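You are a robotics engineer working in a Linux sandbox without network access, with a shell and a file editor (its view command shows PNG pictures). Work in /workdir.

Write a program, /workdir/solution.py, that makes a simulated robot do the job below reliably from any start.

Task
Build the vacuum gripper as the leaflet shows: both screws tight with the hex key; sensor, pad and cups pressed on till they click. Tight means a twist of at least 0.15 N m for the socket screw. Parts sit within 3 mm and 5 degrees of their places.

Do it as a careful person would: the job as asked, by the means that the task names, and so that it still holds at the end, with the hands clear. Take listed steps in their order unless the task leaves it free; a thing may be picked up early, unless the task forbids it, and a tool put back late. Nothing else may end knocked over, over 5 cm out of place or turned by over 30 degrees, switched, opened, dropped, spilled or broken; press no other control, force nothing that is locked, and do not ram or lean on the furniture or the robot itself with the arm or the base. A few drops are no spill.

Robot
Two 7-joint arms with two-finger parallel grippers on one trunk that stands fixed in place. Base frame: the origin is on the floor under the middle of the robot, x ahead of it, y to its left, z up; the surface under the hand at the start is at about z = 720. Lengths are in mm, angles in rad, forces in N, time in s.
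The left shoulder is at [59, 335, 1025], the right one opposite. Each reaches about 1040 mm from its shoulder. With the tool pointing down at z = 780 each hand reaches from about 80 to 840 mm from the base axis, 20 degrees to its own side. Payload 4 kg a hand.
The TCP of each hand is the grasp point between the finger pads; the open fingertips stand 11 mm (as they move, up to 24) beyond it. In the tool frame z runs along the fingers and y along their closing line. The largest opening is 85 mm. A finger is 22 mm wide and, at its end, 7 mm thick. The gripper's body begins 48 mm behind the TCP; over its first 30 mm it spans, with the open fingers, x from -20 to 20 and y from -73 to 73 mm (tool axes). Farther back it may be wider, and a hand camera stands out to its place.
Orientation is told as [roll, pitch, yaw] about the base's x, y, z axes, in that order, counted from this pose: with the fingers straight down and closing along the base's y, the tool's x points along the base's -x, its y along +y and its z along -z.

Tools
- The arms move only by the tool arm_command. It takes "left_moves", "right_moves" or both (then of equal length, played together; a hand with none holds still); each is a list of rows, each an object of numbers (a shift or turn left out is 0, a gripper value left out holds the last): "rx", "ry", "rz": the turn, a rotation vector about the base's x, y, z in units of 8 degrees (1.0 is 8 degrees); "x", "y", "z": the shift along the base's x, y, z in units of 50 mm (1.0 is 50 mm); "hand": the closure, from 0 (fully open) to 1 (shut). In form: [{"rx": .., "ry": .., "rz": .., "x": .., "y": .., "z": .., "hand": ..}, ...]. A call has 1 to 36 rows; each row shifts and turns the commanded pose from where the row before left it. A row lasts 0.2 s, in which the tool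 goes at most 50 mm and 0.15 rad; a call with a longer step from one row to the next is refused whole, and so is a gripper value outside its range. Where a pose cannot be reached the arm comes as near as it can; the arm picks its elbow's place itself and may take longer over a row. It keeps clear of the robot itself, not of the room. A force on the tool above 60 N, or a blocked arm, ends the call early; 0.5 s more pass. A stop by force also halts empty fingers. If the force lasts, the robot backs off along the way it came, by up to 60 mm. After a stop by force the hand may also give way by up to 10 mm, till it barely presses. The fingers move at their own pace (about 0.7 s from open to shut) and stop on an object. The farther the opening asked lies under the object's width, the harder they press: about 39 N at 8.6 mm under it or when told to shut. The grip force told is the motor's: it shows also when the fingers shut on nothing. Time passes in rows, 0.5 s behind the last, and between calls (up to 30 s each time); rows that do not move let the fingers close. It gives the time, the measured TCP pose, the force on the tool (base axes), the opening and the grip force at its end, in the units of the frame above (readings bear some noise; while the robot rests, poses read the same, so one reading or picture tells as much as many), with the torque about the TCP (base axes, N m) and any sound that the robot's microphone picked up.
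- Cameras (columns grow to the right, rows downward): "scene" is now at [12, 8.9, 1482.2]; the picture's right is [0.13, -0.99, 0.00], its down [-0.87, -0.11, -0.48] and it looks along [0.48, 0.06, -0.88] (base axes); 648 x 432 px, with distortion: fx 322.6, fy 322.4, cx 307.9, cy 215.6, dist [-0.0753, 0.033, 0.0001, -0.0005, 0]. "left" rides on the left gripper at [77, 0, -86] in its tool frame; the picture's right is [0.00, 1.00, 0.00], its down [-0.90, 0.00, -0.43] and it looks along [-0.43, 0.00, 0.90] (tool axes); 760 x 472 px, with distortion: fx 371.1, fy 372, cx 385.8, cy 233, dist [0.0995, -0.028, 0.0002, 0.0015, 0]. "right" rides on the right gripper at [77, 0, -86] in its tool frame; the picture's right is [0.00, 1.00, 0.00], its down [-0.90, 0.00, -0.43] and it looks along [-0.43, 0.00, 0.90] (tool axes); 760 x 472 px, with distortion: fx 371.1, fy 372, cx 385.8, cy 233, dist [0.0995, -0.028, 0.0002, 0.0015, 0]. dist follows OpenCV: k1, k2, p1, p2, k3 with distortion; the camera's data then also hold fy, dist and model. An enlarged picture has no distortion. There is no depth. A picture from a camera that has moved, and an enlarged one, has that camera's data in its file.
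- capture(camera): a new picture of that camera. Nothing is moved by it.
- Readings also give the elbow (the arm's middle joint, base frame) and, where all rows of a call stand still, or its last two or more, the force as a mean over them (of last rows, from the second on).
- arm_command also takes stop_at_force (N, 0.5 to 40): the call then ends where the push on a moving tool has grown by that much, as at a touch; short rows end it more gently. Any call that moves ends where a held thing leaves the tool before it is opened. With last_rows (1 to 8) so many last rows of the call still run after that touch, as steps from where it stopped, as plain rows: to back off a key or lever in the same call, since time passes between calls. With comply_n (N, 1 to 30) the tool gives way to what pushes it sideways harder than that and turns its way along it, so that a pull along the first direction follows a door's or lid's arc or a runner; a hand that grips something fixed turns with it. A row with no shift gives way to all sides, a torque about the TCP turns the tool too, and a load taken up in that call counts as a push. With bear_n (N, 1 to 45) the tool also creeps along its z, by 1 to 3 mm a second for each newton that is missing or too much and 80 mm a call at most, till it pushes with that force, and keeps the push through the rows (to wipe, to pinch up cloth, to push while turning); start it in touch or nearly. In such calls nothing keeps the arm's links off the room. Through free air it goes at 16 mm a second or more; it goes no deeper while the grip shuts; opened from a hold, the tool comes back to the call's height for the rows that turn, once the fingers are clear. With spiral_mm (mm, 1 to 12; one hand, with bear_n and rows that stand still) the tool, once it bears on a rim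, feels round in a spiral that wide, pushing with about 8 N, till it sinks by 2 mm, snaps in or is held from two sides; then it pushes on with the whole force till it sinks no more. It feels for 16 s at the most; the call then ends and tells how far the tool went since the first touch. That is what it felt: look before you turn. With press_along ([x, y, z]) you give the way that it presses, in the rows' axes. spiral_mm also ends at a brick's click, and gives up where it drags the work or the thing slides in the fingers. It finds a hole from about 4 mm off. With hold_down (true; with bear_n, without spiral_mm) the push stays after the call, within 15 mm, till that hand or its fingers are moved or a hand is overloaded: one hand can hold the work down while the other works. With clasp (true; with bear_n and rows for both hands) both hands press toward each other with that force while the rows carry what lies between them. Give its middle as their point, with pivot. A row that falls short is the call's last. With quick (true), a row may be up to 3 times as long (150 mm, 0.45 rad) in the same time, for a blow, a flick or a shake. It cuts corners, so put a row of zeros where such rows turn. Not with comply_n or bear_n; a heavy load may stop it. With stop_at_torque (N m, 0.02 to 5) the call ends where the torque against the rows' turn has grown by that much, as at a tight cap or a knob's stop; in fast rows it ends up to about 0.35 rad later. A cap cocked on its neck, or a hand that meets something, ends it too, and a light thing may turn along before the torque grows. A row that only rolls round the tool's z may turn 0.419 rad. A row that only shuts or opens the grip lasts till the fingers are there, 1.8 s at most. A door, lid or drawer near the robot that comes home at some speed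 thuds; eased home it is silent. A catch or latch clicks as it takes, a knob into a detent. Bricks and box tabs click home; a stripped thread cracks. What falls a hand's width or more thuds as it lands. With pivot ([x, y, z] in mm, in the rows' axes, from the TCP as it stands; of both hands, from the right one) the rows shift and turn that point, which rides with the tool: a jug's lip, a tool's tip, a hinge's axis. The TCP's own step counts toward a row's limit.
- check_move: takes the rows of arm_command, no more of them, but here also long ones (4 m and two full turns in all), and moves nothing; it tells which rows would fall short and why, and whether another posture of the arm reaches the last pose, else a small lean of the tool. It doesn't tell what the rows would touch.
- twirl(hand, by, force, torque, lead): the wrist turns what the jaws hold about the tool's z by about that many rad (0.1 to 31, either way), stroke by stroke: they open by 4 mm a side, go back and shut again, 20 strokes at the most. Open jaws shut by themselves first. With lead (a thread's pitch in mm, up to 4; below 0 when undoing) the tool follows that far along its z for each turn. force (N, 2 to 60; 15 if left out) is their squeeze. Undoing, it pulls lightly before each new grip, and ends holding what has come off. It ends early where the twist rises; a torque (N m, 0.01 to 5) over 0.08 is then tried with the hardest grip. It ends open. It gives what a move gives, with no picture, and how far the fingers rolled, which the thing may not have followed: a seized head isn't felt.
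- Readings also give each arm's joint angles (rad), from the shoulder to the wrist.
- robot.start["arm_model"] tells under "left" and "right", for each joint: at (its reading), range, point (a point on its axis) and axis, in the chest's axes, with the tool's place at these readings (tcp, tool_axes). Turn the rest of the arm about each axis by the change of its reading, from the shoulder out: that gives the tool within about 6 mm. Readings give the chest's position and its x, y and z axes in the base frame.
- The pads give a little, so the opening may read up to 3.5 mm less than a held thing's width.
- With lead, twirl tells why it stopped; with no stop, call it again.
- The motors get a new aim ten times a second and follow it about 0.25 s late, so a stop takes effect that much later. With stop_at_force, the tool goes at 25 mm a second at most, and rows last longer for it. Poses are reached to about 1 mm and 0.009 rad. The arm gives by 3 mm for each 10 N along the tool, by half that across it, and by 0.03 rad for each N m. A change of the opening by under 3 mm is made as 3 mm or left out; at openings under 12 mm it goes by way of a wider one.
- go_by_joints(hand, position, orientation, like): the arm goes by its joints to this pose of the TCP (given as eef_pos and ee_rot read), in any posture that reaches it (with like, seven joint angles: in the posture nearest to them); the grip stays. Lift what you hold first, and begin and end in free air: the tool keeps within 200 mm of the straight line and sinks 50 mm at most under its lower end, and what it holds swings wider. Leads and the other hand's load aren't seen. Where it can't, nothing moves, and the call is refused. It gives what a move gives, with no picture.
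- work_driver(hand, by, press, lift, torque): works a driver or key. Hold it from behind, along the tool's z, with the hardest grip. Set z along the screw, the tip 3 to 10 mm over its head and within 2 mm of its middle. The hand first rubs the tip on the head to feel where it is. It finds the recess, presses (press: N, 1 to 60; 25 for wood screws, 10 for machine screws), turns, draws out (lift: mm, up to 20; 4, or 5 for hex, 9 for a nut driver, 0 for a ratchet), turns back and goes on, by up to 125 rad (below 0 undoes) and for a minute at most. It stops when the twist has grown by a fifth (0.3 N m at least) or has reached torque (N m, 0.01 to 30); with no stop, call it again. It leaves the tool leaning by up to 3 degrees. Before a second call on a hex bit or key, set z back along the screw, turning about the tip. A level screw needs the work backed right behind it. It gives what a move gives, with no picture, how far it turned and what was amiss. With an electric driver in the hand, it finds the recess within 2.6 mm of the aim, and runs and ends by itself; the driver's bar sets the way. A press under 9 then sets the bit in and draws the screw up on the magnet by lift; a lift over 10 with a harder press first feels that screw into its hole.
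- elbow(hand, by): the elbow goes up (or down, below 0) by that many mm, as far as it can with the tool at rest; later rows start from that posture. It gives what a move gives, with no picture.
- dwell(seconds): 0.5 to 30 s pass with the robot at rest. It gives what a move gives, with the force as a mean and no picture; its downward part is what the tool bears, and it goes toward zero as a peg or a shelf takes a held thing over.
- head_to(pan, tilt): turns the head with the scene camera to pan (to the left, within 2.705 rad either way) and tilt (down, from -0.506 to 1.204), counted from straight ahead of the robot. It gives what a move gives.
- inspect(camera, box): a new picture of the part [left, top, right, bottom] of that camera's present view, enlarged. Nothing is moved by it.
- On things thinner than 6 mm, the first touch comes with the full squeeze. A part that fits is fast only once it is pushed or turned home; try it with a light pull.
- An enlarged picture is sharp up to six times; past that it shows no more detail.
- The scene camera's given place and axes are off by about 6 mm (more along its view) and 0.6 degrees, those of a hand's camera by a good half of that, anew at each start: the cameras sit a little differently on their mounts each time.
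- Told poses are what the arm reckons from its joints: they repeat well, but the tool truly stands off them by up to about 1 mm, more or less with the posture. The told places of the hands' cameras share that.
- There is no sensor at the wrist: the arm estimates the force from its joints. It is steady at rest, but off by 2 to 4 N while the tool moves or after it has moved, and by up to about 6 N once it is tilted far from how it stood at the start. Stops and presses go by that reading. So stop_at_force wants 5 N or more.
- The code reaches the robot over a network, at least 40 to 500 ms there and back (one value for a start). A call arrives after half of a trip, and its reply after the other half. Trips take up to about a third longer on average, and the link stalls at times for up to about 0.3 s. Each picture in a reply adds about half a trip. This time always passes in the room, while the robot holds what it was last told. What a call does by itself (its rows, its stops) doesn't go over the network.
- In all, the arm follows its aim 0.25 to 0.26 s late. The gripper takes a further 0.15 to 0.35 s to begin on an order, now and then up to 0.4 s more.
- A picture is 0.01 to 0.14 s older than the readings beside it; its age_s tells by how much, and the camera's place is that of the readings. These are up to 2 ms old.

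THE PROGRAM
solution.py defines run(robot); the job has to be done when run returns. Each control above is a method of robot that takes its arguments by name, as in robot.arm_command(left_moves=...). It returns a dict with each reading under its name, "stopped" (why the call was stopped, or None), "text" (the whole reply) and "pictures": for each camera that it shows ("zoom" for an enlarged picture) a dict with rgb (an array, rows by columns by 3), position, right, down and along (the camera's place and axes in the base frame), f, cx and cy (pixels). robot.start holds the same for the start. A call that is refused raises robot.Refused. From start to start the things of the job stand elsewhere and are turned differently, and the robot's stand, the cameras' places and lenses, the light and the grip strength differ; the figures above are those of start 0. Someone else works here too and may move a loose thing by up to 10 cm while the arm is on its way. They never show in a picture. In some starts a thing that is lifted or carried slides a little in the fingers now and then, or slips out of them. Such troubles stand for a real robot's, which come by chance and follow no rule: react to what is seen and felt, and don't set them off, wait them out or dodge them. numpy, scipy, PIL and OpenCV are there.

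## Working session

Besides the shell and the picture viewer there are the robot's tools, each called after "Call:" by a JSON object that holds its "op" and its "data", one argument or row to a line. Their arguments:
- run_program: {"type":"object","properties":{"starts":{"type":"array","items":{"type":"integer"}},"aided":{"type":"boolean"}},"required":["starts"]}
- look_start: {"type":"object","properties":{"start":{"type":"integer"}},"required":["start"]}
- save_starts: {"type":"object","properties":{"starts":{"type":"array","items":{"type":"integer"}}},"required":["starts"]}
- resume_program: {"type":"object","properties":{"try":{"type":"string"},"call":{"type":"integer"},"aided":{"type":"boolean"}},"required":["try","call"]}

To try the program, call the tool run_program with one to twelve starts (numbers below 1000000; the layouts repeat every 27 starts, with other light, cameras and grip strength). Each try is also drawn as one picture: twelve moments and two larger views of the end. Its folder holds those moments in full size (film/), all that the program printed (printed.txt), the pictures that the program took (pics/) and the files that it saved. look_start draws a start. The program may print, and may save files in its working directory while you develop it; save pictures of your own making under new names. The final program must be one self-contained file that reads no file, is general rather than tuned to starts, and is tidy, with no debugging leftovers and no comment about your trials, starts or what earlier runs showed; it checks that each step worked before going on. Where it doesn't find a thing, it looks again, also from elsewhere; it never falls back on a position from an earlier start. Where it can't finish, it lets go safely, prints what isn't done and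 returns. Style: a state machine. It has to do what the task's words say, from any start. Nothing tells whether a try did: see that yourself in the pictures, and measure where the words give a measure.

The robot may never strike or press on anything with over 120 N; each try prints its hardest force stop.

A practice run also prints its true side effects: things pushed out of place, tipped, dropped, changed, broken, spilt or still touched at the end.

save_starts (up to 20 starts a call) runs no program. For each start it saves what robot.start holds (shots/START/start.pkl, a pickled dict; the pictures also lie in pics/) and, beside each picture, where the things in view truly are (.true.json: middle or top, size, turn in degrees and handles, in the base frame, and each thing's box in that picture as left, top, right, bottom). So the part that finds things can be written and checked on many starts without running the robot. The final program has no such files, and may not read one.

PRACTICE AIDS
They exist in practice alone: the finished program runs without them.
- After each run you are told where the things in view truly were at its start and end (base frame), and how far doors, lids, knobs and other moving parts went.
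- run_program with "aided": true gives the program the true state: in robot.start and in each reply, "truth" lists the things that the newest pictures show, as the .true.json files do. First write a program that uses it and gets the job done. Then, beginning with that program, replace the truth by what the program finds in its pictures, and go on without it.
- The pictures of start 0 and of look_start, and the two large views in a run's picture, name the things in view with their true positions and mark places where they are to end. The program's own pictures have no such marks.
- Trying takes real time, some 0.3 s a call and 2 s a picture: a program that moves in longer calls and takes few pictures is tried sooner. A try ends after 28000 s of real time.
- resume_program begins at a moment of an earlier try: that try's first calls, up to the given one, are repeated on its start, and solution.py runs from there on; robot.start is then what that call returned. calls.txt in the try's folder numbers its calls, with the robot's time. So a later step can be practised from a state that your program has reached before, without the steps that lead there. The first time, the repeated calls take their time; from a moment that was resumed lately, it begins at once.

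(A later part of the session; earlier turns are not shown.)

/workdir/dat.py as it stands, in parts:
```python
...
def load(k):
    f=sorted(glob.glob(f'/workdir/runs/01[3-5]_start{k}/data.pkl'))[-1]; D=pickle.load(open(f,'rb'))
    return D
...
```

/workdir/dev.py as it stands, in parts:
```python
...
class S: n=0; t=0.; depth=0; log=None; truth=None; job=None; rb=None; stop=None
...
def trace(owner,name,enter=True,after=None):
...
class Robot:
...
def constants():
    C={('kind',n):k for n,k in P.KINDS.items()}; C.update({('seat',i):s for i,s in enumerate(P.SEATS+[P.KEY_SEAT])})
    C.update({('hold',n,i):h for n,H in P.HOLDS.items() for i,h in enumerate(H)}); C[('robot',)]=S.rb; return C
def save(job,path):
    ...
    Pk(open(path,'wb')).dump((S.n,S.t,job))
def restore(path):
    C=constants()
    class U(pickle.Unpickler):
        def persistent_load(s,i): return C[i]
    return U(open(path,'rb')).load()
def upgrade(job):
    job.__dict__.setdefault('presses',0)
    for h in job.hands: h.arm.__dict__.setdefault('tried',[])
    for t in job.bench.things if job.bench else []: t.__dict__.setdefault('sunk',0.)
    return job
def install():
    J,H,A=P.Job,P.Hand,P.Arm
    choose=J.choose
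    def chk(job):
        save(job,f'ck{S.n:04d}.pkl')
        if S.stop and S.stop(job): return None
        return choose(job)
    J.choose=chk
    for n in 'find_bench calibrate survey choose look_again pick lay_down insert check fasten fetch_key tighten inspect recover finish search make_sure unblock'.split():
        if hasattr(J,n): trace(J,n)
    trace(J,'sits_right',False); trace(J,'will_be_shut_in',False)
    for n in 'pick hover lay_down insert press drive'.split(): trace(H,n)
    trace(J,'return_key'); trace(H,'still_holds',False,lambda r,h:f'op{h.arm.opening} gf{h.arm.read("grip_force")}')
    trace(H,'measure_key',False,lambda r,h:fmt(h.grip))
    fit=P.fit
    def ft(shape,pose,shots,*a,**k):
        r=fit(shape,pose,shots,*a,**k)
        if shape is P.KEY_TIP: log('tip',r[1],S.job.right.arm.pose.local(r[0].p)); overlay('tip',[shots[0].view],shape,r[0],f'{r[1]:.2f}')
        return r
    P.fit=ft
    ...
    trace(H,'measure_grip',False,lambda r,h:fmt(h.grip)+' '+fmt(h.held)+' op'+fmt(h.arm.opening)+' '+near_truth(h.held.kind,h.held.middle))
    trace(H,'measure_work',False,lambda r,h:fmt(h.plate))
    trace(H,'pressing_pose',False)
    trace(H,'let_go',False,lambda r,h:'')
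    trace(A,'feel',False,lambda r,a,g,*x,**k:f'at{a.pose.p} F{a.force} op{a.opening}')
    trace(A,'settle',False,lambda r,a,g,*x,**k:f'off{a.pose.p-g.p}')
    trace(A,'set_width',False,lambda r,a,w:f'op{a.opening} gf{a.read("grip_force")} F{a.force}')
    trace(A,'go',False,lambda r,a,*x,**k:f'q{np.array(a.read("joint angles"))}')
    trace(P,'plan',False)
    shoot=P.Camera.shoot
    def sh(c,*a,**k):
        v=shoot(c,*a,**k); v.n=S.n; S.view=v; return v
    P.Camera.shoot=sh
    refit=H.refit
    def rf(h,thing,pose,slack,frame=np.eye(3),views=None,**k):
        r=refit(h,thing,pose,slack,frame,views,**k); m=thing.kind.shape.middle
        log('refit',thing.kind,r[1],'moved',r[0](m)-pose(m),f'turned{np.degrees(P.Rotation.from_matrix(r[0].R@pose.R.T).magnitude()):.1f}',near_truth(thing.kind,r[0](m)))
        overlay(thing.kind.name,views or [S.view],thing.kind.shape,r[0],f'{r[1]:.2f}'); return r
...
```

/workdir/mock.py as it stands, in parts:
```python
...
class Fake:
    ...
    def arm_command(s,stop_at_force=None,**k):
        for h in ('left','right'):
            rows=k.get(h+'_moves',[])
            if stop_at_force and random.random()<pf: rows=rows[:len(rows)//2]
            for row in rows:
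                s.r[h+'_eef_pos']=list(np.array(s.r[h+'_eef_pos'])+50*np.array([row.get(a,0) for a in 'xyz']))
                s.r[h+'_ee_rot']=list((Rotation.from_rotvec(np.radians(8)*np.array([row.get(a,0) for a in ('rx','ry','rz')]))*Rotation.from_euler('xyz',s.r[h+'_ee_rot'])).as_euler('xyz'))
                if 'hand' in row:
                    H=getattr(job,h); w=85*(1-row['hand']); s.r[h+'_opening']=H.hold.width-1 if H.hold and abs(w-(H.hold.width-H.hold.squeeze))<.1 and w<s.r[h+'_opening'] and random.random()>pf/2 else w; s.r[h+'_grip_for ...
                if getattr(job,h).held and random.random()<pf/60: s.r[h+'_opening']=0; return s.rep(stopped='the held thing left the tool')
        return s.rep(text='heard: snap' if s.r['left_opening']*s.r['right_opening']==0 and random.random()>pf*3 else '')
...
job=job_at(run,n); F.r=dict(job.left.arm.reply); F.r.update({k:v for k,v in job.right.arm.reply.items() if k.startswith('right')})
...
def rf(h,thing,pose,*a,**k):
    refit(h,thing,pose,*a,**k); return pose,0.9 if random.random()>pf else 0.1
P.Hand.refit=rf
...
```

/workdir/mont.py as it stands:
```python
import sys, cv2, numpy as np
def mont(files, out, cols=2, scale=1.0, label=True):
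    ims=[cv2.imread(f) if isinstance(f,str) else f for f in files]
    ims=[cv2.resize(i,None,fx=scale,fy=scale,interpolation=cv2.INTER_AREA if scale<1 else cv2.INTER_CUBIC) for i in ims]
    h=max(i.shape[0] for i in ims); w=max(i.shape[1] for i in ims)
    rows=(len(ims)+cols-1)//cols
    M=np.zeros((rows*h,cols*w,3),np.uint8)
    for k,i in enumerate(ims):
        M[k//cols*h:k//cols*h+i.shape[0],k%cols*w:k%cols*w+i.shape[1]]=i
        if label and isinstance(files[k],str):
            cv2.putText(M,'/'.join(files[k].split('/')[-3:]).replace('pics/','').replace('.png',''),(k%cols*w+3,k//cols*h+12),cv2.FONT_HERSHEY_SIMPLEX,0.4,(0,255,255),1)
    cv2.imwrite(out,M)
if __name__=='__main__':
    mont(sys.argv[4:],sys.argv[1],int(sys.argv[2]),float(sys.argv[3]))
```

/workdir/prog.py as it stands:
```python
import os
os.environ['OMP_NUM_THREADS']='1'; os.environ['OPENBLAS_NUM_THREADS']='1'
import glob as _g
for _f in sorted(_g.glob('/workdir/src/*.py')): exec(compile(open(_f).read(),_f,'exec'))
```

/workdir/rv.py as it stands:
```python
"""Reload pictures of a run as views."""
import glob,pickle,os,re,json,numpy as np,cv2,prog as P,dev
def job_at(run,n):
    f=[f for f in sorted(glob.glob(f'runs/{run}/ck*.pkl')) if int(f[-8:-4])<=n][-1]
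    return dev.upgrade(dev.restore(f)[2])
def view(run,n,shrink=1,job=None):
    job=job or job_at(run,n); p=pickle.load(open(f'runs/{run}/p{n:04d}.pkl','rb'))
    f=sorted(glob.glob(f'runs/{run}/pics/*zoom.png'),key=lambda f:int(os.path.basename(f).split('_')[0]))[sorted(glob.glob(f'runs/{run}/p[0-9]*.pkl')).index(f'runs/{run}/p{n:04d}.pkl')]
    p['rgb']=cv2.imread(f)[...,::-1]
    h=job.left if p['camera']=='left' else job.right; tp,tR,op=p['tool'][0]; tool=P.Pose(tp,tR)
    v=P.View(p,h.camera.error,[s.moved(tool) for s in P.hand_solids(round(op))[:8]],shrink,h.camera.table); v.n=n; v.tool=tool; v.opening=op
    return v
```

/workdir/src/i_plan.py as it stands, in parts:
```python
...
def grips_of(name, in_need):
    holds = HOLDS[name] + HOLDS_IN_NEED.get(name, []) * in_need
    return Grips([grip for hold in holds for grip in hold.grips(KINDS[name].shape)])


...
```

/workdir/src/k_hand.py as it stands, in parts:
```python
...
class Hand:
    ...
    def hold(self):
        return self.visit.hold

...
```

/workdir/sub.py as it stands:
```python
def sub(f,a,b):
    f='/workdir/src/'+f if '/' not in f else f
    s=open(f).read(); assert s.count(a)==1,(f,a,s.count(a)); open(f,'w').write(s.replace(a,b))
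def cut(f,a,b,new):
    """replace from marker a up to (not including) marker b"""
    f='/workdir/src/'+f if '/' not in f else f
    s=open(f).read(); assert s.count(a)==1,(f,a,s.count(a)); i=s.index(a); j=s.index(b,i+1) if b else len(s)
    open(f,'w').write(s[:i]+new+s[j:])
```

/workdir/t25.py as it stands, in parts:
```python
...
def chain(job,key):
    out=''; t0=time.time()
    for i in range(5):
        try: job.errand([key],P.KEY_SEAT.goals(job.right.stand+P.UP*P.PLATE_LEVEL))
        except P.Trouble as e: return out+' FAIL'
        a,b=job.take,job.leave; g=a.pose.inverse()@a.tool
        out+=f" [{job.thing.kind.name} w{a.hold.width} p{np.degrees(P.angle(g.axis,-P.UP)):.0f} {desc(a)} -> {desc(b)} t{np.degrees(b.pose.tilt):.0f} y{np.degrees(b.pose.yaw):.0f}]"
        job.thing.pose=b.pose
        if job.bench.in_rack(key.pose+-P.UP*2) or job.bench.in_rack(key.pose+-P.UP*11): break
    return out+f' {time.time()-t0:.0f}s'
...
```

```bash
cd /workdir && python3 - <<'E'
from sub import *
D='../dev.py'
sub(D,"C.update({('hold',n,i):h for n,H in P.HOLDS.items() for i,h in enumerate(H)}); C[('robot',)]=S.rb; return C",
"C.update({('hold',n,i):h for n,H in P.HOLDS.items() for i,h in enumerate(H)}); C.update({('need',n,i):h for n,H in P.HOLDS_IN_NEED.items() for i,h in enumerate(H)}); C[('robot',)]=S.rb; return C")
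sub(D,"        def persistent_load(s,i): return C[i]\n","""        def persistent_load(s,i): return C[i]
        def find_class(s,m,n):
            return OldVisit if n=='Visit' else super().find_class(m,n)
""")
sub(D,"def restore(path):","""class OldVisit:
    def __new__(c,*a): return P.Visit(*a) if len(a)==6 else P.Visit(*a[:4],a[3].width+9,a[4])
def restore(path):""")
sub(D,"    job.__dict__.setdefault('presses',0)\n","""    job.__dict__.setdefault('presses',0); job.__dict__.setdefault('rounds',0)
    for h in job.hands: h.__dict__.setdefault('visit',None); h.__dict__.pop('hold',None)
""")
sub(D,"t.__dict__.setdefault('sunk',0.)","t.__dict__.setdefault('sunk',0.); t.__dict__.setdefault('misses',0)")
sub(D,"'pick hover lay_down insert press drive'","'pick hover lay_down insert press drive push put_aside'")
sub(D,"search make_sure unblock'","search make_sure unblock push'")
sub(D,"    trace(P,'plan',False)\n","    trace(P,'plan',False); trace(P,'plan_push',False)\n")
sub('../mock.py',"H.hold.width-1 if H.hold and abs(w-(H.hold.width-H.hold.squeeze))<.1 and w<s.r[h+'_opening'] and random.random()>pf/2 else w","job.take.hold.width-1 if job.take and abs(w-(job.take.hold.width-job.take.hold.squeeze))<.1 and w<s.r[h+'_opening'] and random.random()>pf/2 else w")
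E
(timeout 560 python3 mock.py 016_start3 260 2 0.15 2>&1 | tail -40) & (timeout 560 python3 t25.py 2>&1 | tail -30); wait
```

```text
Traceback (most recent call last):
  File "/workdir/mock.py", line 40, in <module>
    dev.install(); job.find_bench=job.choose; job.run()
                                              ~~~~~~~^^
  File "/workdir/src/l_job.py", line 29, in run
    state = state()
  File "/workdir/dev.py", line 32, in g
    try: r=f(*a,**k)
           ~^^^^^^^^
  File "/workdir/dev.py", line 100, in chk
    return choose(job)
  File "/workdir/src/l_job.py", line 183, in choose
    self.rounds += 1
    ^^^^^^^^^^^
AttributeError: 'Job' object has no attribute 'rounds'
Traceback (most recent call last):
  File "/workdir/t25.py", line 28, in <module>
    print(len(P.grips_of('key').p))
              ~~~~~~~~~~^^^^^^^
TypeError: grips_of() missing 1 required positional argument: 'in_need'Traceback (most recent call last):
  File "<stdin>", line 3, in <module>
  File "/workdir/sub.py", line 3, in sub
    s=open(f).read(); assert s.count(a)==1,(f,a,s.count(a)); open(f,'w').write(s.replace(a,b))
      ~~~~^^^
FileNotFoundError: [Errno 2] No such file or directory: '../dev.py'
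```

```bash
cd /workdir && cat sub.py
```

```text
def sub(f,a,b):
    f='/workdir/src/'+f if '/' not in f else f
    s=open(f).read(); assert s.count(a)==1,(f,a,s.count(a)); open(f,'w').write(s.replace(a,b))
def cut(f,a,b,new):
    """replace from marker a up to (not including) marker b"""
    f='/workdir/src/'+f if '/' not in f else f
    s=open(f).read(); assert s.count(a)==1,(f,a,s.count(a)); i=s.index(a); j=s.index(b,i+1) if b else len(s)
    open(f,'w').write(s[:i]+new+s[j:])
```

```bash
cd /workdir && python3 - <<'E'
from sub import *
D='./dev.py'
sub(D,"C.update({('hold',n,i):h for n,H in P.HOLDS.items() for i,h in enumerate(H)}); C[('robot',)]=S.rb; return C",
"C.update({('hold',n,i):h for n,H in P.HOLDS.items() for i,h in enumerate(H)}); C.update({('need',n,i):h for n,H in P.HOLDS_IN_NEED.items() for i,h in enumerate(H)}); C[('robot',)]=S.rb; return C")
sub(D,"        def persistent_load(s,i): return C[i]\n","""        def persistent_load(s,i): return C[i]
        def find_class(s,m,n):
            return OldVisit if n=='Visit' else super().find_class(m,n)
""")
sub(D,"def restore(path):","""class OldVisit:
    def __new__(c,*a): return P.Visit(*a) if len(a)==6 else P.Visit(*a[:4],a[3].width+9,a[4])
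def restore(path):""")
sub(D,"    job.__dict__.setdefault('presses',0)\n","""    job.__dict__.setdefault('presses',0); job.__dict__.setdefault('rounds',0)
    for h in job.hands: h.__dict__.setdefault('visit',None); h.__dict__.pop('hold',None)
""")
sub(D,"t.__dict__.setdefault('sunk',0.)","t.__dict__.setdefault('sunk',0.); t.__dict__.setdefault('misses',0)")
sub(D,"'pick hover lay_down insert press drive'","'pick hover lay_down insert press drive push put_aside'")
sub(D,"search make_sure unblock'","search make_sure unblock push'")
sub(D,"    trace(P,'plan',False)\n","    trace(P,'plan',False); trace(P,'plan_push',False)\n")
sub('./mock.py',"H.hold.width-1 if H.hold and abs(w-(H.hold.width-H.hold.squeeze))<.1 and w<s.r[h+'_opening'] and random.random()>pf/2 else w","job.take.hold.width-1 if job.take and abs(w-(job.take.hold.width-job.take.hold.squeeze))<.1 and w<s.r[h+'_opening'] and random.random()>pf/2 else w")
sub('./t25.py',"P.grips_of('key')","P.grips_of('key',False)")
sub('./t25.py',"        except P.Trouble as e: return out+' FAIL'\n","        except P.Trouble as e: return out+' FAIL'\n        if not job.take: return out+' NOPLAN'\n")
E
(timeout 560 python3 mock.py 016_start3 260 2 0.15 2>&1 | tail -40) & (timeout 560 python3 t25.py 2>&1 | tail -30); wait
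```

```text
2156
016_start0 [-225. -115.    9.] dir131 [key w70 p45 r lean45 tw1.8 -> r lean45 tw-1.4 t0 y0] 0s
016_start4 [-106. -114.   13.] dir-165 [key w70 p63 l lean26 tw-2.0 -> l lean63 tw-0.6 t0 y0] 0s
016_start8 [-268. -242.    8.] dir165 [key w70 p63 l lean27 tw-2.2 -> l lean63 tw-0.6 t0 y0] 0s
016_start4 [  61. -445.    8.] dir-86 [key w70 p63 r lean27 tw1.9 -> r lean63 tw1.8 t0 y0] 1s
016_start8 [  61. -445.    8.] dir-86 [key w70 p63 r lean27 tw1.9 -> r lean63 tw1.8 t0 y0] 1s
016_start4 [-187.  -97.    8.] dir-176 [key w70 p63 l lean27 tw-2.1 -> l lean63 tw-0.6 t0 y0] 0s
016_start8 [-279. -377.    8.] dir158 [key w70 p63 l lean27 tw-2.3 -> l lean63 tw-0.6 t0 y0] 0s
016_start4 [-210. -103.    8.] dir121 [key w70 p45 r lean45 tw1.5 -> r lean45 tw-1.4 t0 y0] 0s
016_start8 [-264. -295.    8.] dir-60 [key w70 p45 r lean45 tw-1.1 -> r lean45 tw-1.4 t0 y0] 0s
016_start4 [-106.  -12.    8.] dir69 [key w6.4 p99 l lean9 tw-1.1 -> l lean9 tw-0.5 t90 y-180] [key w70 p45 r lean45 tw0.9 -> r lean45 tw-1.4 t0 y0] 2s
016_start8 [-234.  -67.    8.] dir19 [key w70 p54 r lean36 tw-0.3 -> r lean54 tw-1.4 t0 y0] 1s
016_start4 [   7. -252.   14.] dir20 [key w70 p81 r lean9 tw0.2 -> r lean9 tw0.9 t90 y-180] [key w70 p45 r lean45 tw0.9 -> r lean45 tw-1.4 t0 y0] 1s
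016_start8 [   7. -252.   14.] dir20 [key w70 p90 r lean0 tw0.2 -> r lean0 tw-1.7 t90 y60] [key w70 p45 r lean45 tw1.5 -> r lean45 tw1.8 t0 y0] 1s
```

```bash
cd /workdir && grep -E "PRINT|Error|Traceback" /tmp/mock/log.txt | cut -c1-150 | head -60; tail -3 /tmp/mock/log.txt | cut -c1-200; grep -c "= fasten" /tmp/mock/log.txt; grep -o "cpu[0-9.]*" /tmp/mock/log.txt | sort -t u -k2 -n | tail -5
```

```text
  11  433.4 PRINT insert: the gasket cannot be put there as it lies in the fingers
 310  433.4   = unblock [inf None None gasket[598.1 -63.6 716. ]] 
 310  433.4 = choose push 
 310  433.4 push 
0
cpu26.4
cpu26.7
cpu27.4
cpu28.3
cpu32.4
```

```bash
cd /workdir && timeout 570 python3 t17.py 12 13 14 4 15 18 2>&1 | grep -E "screw|NO|carries" | cut -c1-260
```

```text
(no output)
```

```bash
cd /workdir && pkill -f t17.py; ps aux --sort=-%cpu | head -5; cat dat.py; grep -n "" /tmp/mock/log.txt | cut -c1-220 | head -50
```

```text
USER       PID %CPU %MEM    VSZ   RSS TTY      STAT START   TIME COMMAND
root      2210  0.7  0.0      0     0 ?        I    09:19   2:42 [kdamond.0]
root         1  0.5  0.3  66352 14128 ?        S<Ll 07:38   2:39 /process_api --firecracker-init --addr 0.0.0.0:2024 --max-ws-buffer-size 32768 --block-local-connections --log-vsock-port 5002 --control-vsock-port 5001 --listen-vsock-port 2024 --tcp-readiness-only --auth-required
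import os
os.environ['OMP_NUM_THREADS']='1'
import glob,pickle,numpy as np,cv2
from mont import mont
def load(k):
    f=sorted(glob.glob(f'/workdir/runs/01[3-5]_start{k}/data.pkl'))[-1]; D=pickle.load(open(f,'rb'))
    return D
def pic(p):
    q=dict(p); q['rgb']=cv2.imdecode(p['png'],1); return q
import json,time
for _f in sorted(glob.glob('/workdir/src/*.py')): exec(compile(open(_f).read(),_f,'exec'))
K=[0,1,2,3,4,5,6,7,8,9,10,13,15,17,19]
def mkview(p,err=np.zeros(6),shrink=1,table=np.full(3,100.)):
    hand=[s.moved(Pose(*p['tool'])) for s in hand_solids(round(p['opening']))[:8]] if 'tool' in p else []
    return View(pic(p),err,hand,shrink,table)
def draw(view,shape,pose,blind=None,im=None,col=(0,255,255),gam=0.7,up=1):
    if im is None: im=cv2.resize((255*(view.rgb[...,::-1]/255)**gam).astype(np.uint8),None,fx=up,fy=up,interpolation=cv2.INTER_CUBIC)
    if shape is not None:
        for u in Shot(view,pose.p,shape.radius).edges(shape,pose)[1]:
            u=(u+0.5)*up-0.5; cv2.circle(im,(int(u[0]*16),int(u[1]*16)),14,col,-1,cv2.LINE_AA,4)
    return im
def txt(im,s,sc=0.6): cv2.putText(im,s,(3,int(24*sc)),0,sc,(0,255,255),1 if sc<0.8 else 2); return im
CAL=pickle.load(open('/workdir/cal.pkl','rb')) if os.path.exists('/workdir/cal.pkl') else None
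def views(D,k,sel,shrink=1): return [mkview(p,CAL[k][p['hand']][2],shrink) for p in D['shots'] if p['hand']!='scene' and sel(p)]
def standpose(k,h): return Pose(*CAL[k][h][:2])
NAMES={'suction cup':'cup','guide collar':'collar','cell sensor':'sensor','flange gasket':'gasket','lifting pad':'pad','socket screw':'screw','stem spring':'spring','gripper plate':'plate'}
def tableref(D,k,h):
    V=views(D,k,lambda p:p['hand']==h and p['tag'][0]=='cal',4); px=np.vstack([v.soft.reshape(-1,3) for v in V])
    a=np.log((px[:,0]+6)/(px[:,1]+6)); b=np.log((px[:,2]+6)/(px[:,1]+6)); return np.median(px[(a<np.percentile(a,30))],0)
def pairs(D,k,name,shrink=2):
    P=[p for p in D['shots'] if p['tag'][0]=='part' and NAMES[p['tag'][1]['name']]==name]
    for a,b in zip(P[::2],P[1::2]): yield a['tag'][1],a['hand'],[mkview(p,CAL[k][p['hand']][2],shrink,REF[k,p['hand']]) for p in (a,b)]

if os.path.exists('/workdir/ref.pkl'): REF=pickle.load(open('/workdir/ref.pkl','rb'))
else:
    REF={(k,h):tableref(D,k,h) for k in K for D in [load(k)] for h in('left','right')}; pickle.dump(REF,open('/workdir/ref.pkl','wb'))
def fixed(k,h):
    S=Pose(CAL[k][h][0]); tall=[s.moved(S) for s in STAND.solids[1:]+[RACK,SOCKET]]
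    return tall,tall+[s.moved(S) for s in BASES+FITTINGS+[box(0,0,-50,0,900,900)]]
1:   0    0.0 choose 
2:   0    0.0   plan  [left right] gasket[ 524.1 -280.5  736. ] [[<593.8 -80.7 769.5 t0@0 y0> 0.00] [<593.8 -80.7 771.5 t0@0 y0> 0.50]] -> [3.11 (right at <524.1 -280.5 734.0 t0@-24 y0> tool <524.1 -280.5 746.9 t180@156 
3:   0    0.0 = choose pick 
4:   0    0.0 pick 
5:   0    0.0   pick R gasket[ 524.1 -280.5  736. ] (right at <524.1 -280.5 734.0 t0@-24 y0> tool <524.1 -280.5 746.9 t180@156 y0> w76 way1)
6:   1  433.4     go right [[<568.4 -547.6 899.5 t174@161 y-35> 45] [<524.2 -280.5 840.0 t180@156 y0> 45] [<524.2 -280.5 791.9 t180@156 y0> 45]] 85.00 -> None q[-0.3  0.8  0.2  1.2 -0.1  1.3 -0.1] 
7:   3  433.4     refit gasket 0.90 moved [0. 0. 0.] turned0.0 err[-0.9 -0.5  0. ] tilt0
8:   4  433.4     feel right <524.1 -280.5 746.9 t180@156 y0> -> 25.00 at[ 524.2 -280.5  771.9] F[-0.1 -1.1 -1.9] op85.0 
9:   5  433.4     feel right <524.1 -280.5 746.9 t180@156 y0> -> 0.00 at[ 524.1 -280.5  746.9] F[-0.1 -1.1 -1.9] op85.0 
10:   5  433.4     settle right <524.1 -280.5 746.9 t180@156 y0> 0.70 -> None off[0. 0. 0.] 
11:   6  433.4     set_width right 72.50 -> None op75 gf30 F[-0.1 -1.1 -1.9] 
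12:   8  433.4     go right [[<524.1 -280.5 791.9 t180@156 y0> 12]] -> None q[-0.3  0.8  0.2  1.2 -0.1  1.3 -0.1] 
13:   8  433.4 = pick carry 
14:   8  433.4 insert 
15:   8  433.4   insert R gasket
16:   8  433.4     hover R [[<593.8 -80.7 769.5 t0@0 y0> 0.00] [<593.8 -80.7 771.5 t0@0 y0> 0.50]] 29.50
17:   9  433.4       go right [[<524.1 -280.5 840.0 t180@156 y0> 35] [<593.8 -80.7 840.0 t180@118 y0> 35] [<593.8 -80.7 811.9 t180@118 y0> 35]] None -> None q[-0.3  0.8  0.2  1.2 -0.1  1.3 -0.1] 
18:  10  433.4         still_holds R -> True op75 gf30 
19:  11  433.4         refit gasket 0.10 moved [0. 0. 0.] turned0.0 err[ 68.8 199.3  65. ] tilt0
20:  11  433.4         refit gasket 0.10 moved [0. 0. 0.] turned0.0 err[ 68.8 199.3  65. ] tilt0
21:  11  433.4         refit gasket 0.90 moved [0. 0. 0.] turned0.0 err[ 61.2 199.3  71.9] tilt0
22:  11  433.4         refit gasket 0.90 moved [0. 0. 0.] turned0.0 err[ 70.5 199.3  63.9] tilt0
23:  11  433.4         refit gasket 0.90 moved [0. 0. 0.] turned0.0 err[ 61.9 199.3  71.1] tilt0
24:  11  433.4         refit gasket 0.90 moved [0. 0. 0.] turned0.0 err[ 67.6 199.3  66.8] tilt0
25:  11  433.4       measure_grip R -> 30.94 <-6.3 0.0 5.6 t140@180 y-0> gasket[586.2 -80.7 807.9] op75 err[ 61.2 199.3  71.9] tilt0 
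26:  11  433.4     !! hover Trouble the gasket cannot be put there as it lies in the fingers
27:  11  433.4   !! insert Trouble the gasket cannot be put there as it lies in the fingers
28:  11  433.4 !! insert Trouble the gasket cannot be put there as it lies in the fingers
29:  11  433.4 PRINT insert: the gasket cannot be put there as it lies in the fingers
30:  11  433.4 recover 
31:  11  433.4   still_holds R -> True op75 gf30 
32:  11  433.4   put_aside R
33:  11  433.4     lay_down R list24
34:  11  433.4       hover R list24 35
35:  11  433.4       !! hover Trouble the gasket cannot be put there as it lies in the fingers
36:  11  433.4     !! lay_down Trouble the gasket cannot be put there as it lies in the fingers
37:  11  433.4     still_holds R -> True op75 gf30 
38:  11  433.4     lay_down R list24
39:  11  433.4       hover R list24 35
40:  11  433.4       !! hover Trouble the gasket cannot be put there as it lies in the fingers
41:  11  433.4     !! lay_down Trouble the gasket cannot be put there as it lies in the fingers
42:  11  433.4     still_holds R -> True op75 gf30 
43:  11  433.4     lay_down R list24
44:  11  433.4       hover R list24 35
45:  11  433.4       !! hover Trouble the gasket cannot be put there as it lies in the fingers
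46:  11  433.4     !! lay_down Trouble the gasket cannot be put there as it lies in the fingers
47:  11  433.4     still_holds R -> True op75 gf30 
48:  12  433.4     feel right <593.8 -80.7 720.0 t180@90 y0> -> 0.00 at[593.8 -80.7 720. ] F[-0.1 -1.1 -1.9] op75 
49:  13  433.4       set_width right 85.00 -> None op85.0 gf30 F[-0.1 -1.1 -1.9] 
50:  14  433.4       go right [[<593.8 -80.7 765.0 t180@0 y0> 15]] -> None q[-0.3  0.8  0.2  1.2 -0.1  1.3 -0.1] 
```

```bash
cd /workdir && python3 -c "
import pickle
print(list(pickle.load(open('things.pkl','rb'))),list(pickle.load(open('leaf.pkl','rb'))),list(pickle.load(open('cal.pkl','rb'))))"; sed -i 's/random.random()>pf else 0.1/random.random()>pf or (thing is h.held and thing.kind.big) else 0.1/' mock.py;  (timeout 500 python3 -u mock.py 016_start3 260 3 0.12 2>&1 | tail -40) & (timeout 500 python3 -u t17.py 13 4 15 2>&1 | grep -E "screw|NO|carries|Error" | cut -c1-260); wait
```

```text
[0, 1, 2, 3, 4, 5, 6, 7, 8, 9, 10, 13, 15, 17, 19] [0, 1, 2, 3, 4, 5, 6, 7, 8, 9, 10, 13, 15, 17, 19] [0, 1, 2, 3, 4, 5, 6, 7, 8, 9, 10, 13, 15, 17, 19]
13 screw at (21, 0) from [  78. -330.    6.] [10.7 tilt80 r lean1 tw-0.7 w1 -> r lean0 tw0.9 z-37.4] [7.5 tilt81 r lean45 tw0.9 w1 -> r lean36 tw-0.6 z8.0] t3.4
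13 screw at (-21, 0) from [ 14. -67.  10.] NO PLAN ways=6 t3.4
13 sensor at (0, -53) from [-23. 102.   8.] NO PLAN ways=1 t1.9
13: 16 carries 25s
4 screw at (21, 0) from [  34. -325.    5.] [10.7 tilt81 r lean0 tw-0.6 w1 -> r lean0 tw-1.0 z-37.4] [7.3 tilt81 l lean45 tw0.4 w1 -> l lean36 tw0.6 z8.0] t3.4
4 screw at (-21, 0) from [-145. -289.    6.] [10.2 tilt81 r lean9 tw-0.2 w1 -> r lean9 tw-1.0 z-37.4] [6.8 tilt81 l lean45 tw0.4 w1 -> l lean36 tw0.9 z5.0] t2.4
4 spring at (-50, -50) from [-44. -26.  16.] NO PLAN ways=6 t12.2
4 collar at (50, -50) from [60. 39.  8.] NO PLAN ways=6 t3.6
4: 16 carries 36s
15 screw at (21, 0) from [  34. -363.    5.] [16.2 tilt82 r lean19 tw-0.3 w1 -> r lean18 tw0.7 z-37.4] [7.2 tilt81 l lean45 tw-0.9 w1 -> l lean36 tw0.7 z8.0] t3.1
15 screw at (-21, 0) from [ -74. -274.    9.] [10.9 tilt97 r lean16 tw1.1 w1 -> r lean0 tw0.7 z-37.4] [6.8 tilt81 l lean45 tw-0.9 w1 -> l lean36 tw1.0 z5.0] t2.7
15 cup at (50, -50) from [ 89. -10.  10.] NO PLAN ways=1 t1.6
15: 18 carries 12s
[79 433s] pick: the screw is not seen where it was
[116 433s] lay_down: the fingers have closed further on the part
[282 433s] pick: the fingers did not get the spring
[508 433s] The gripper is built.
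```

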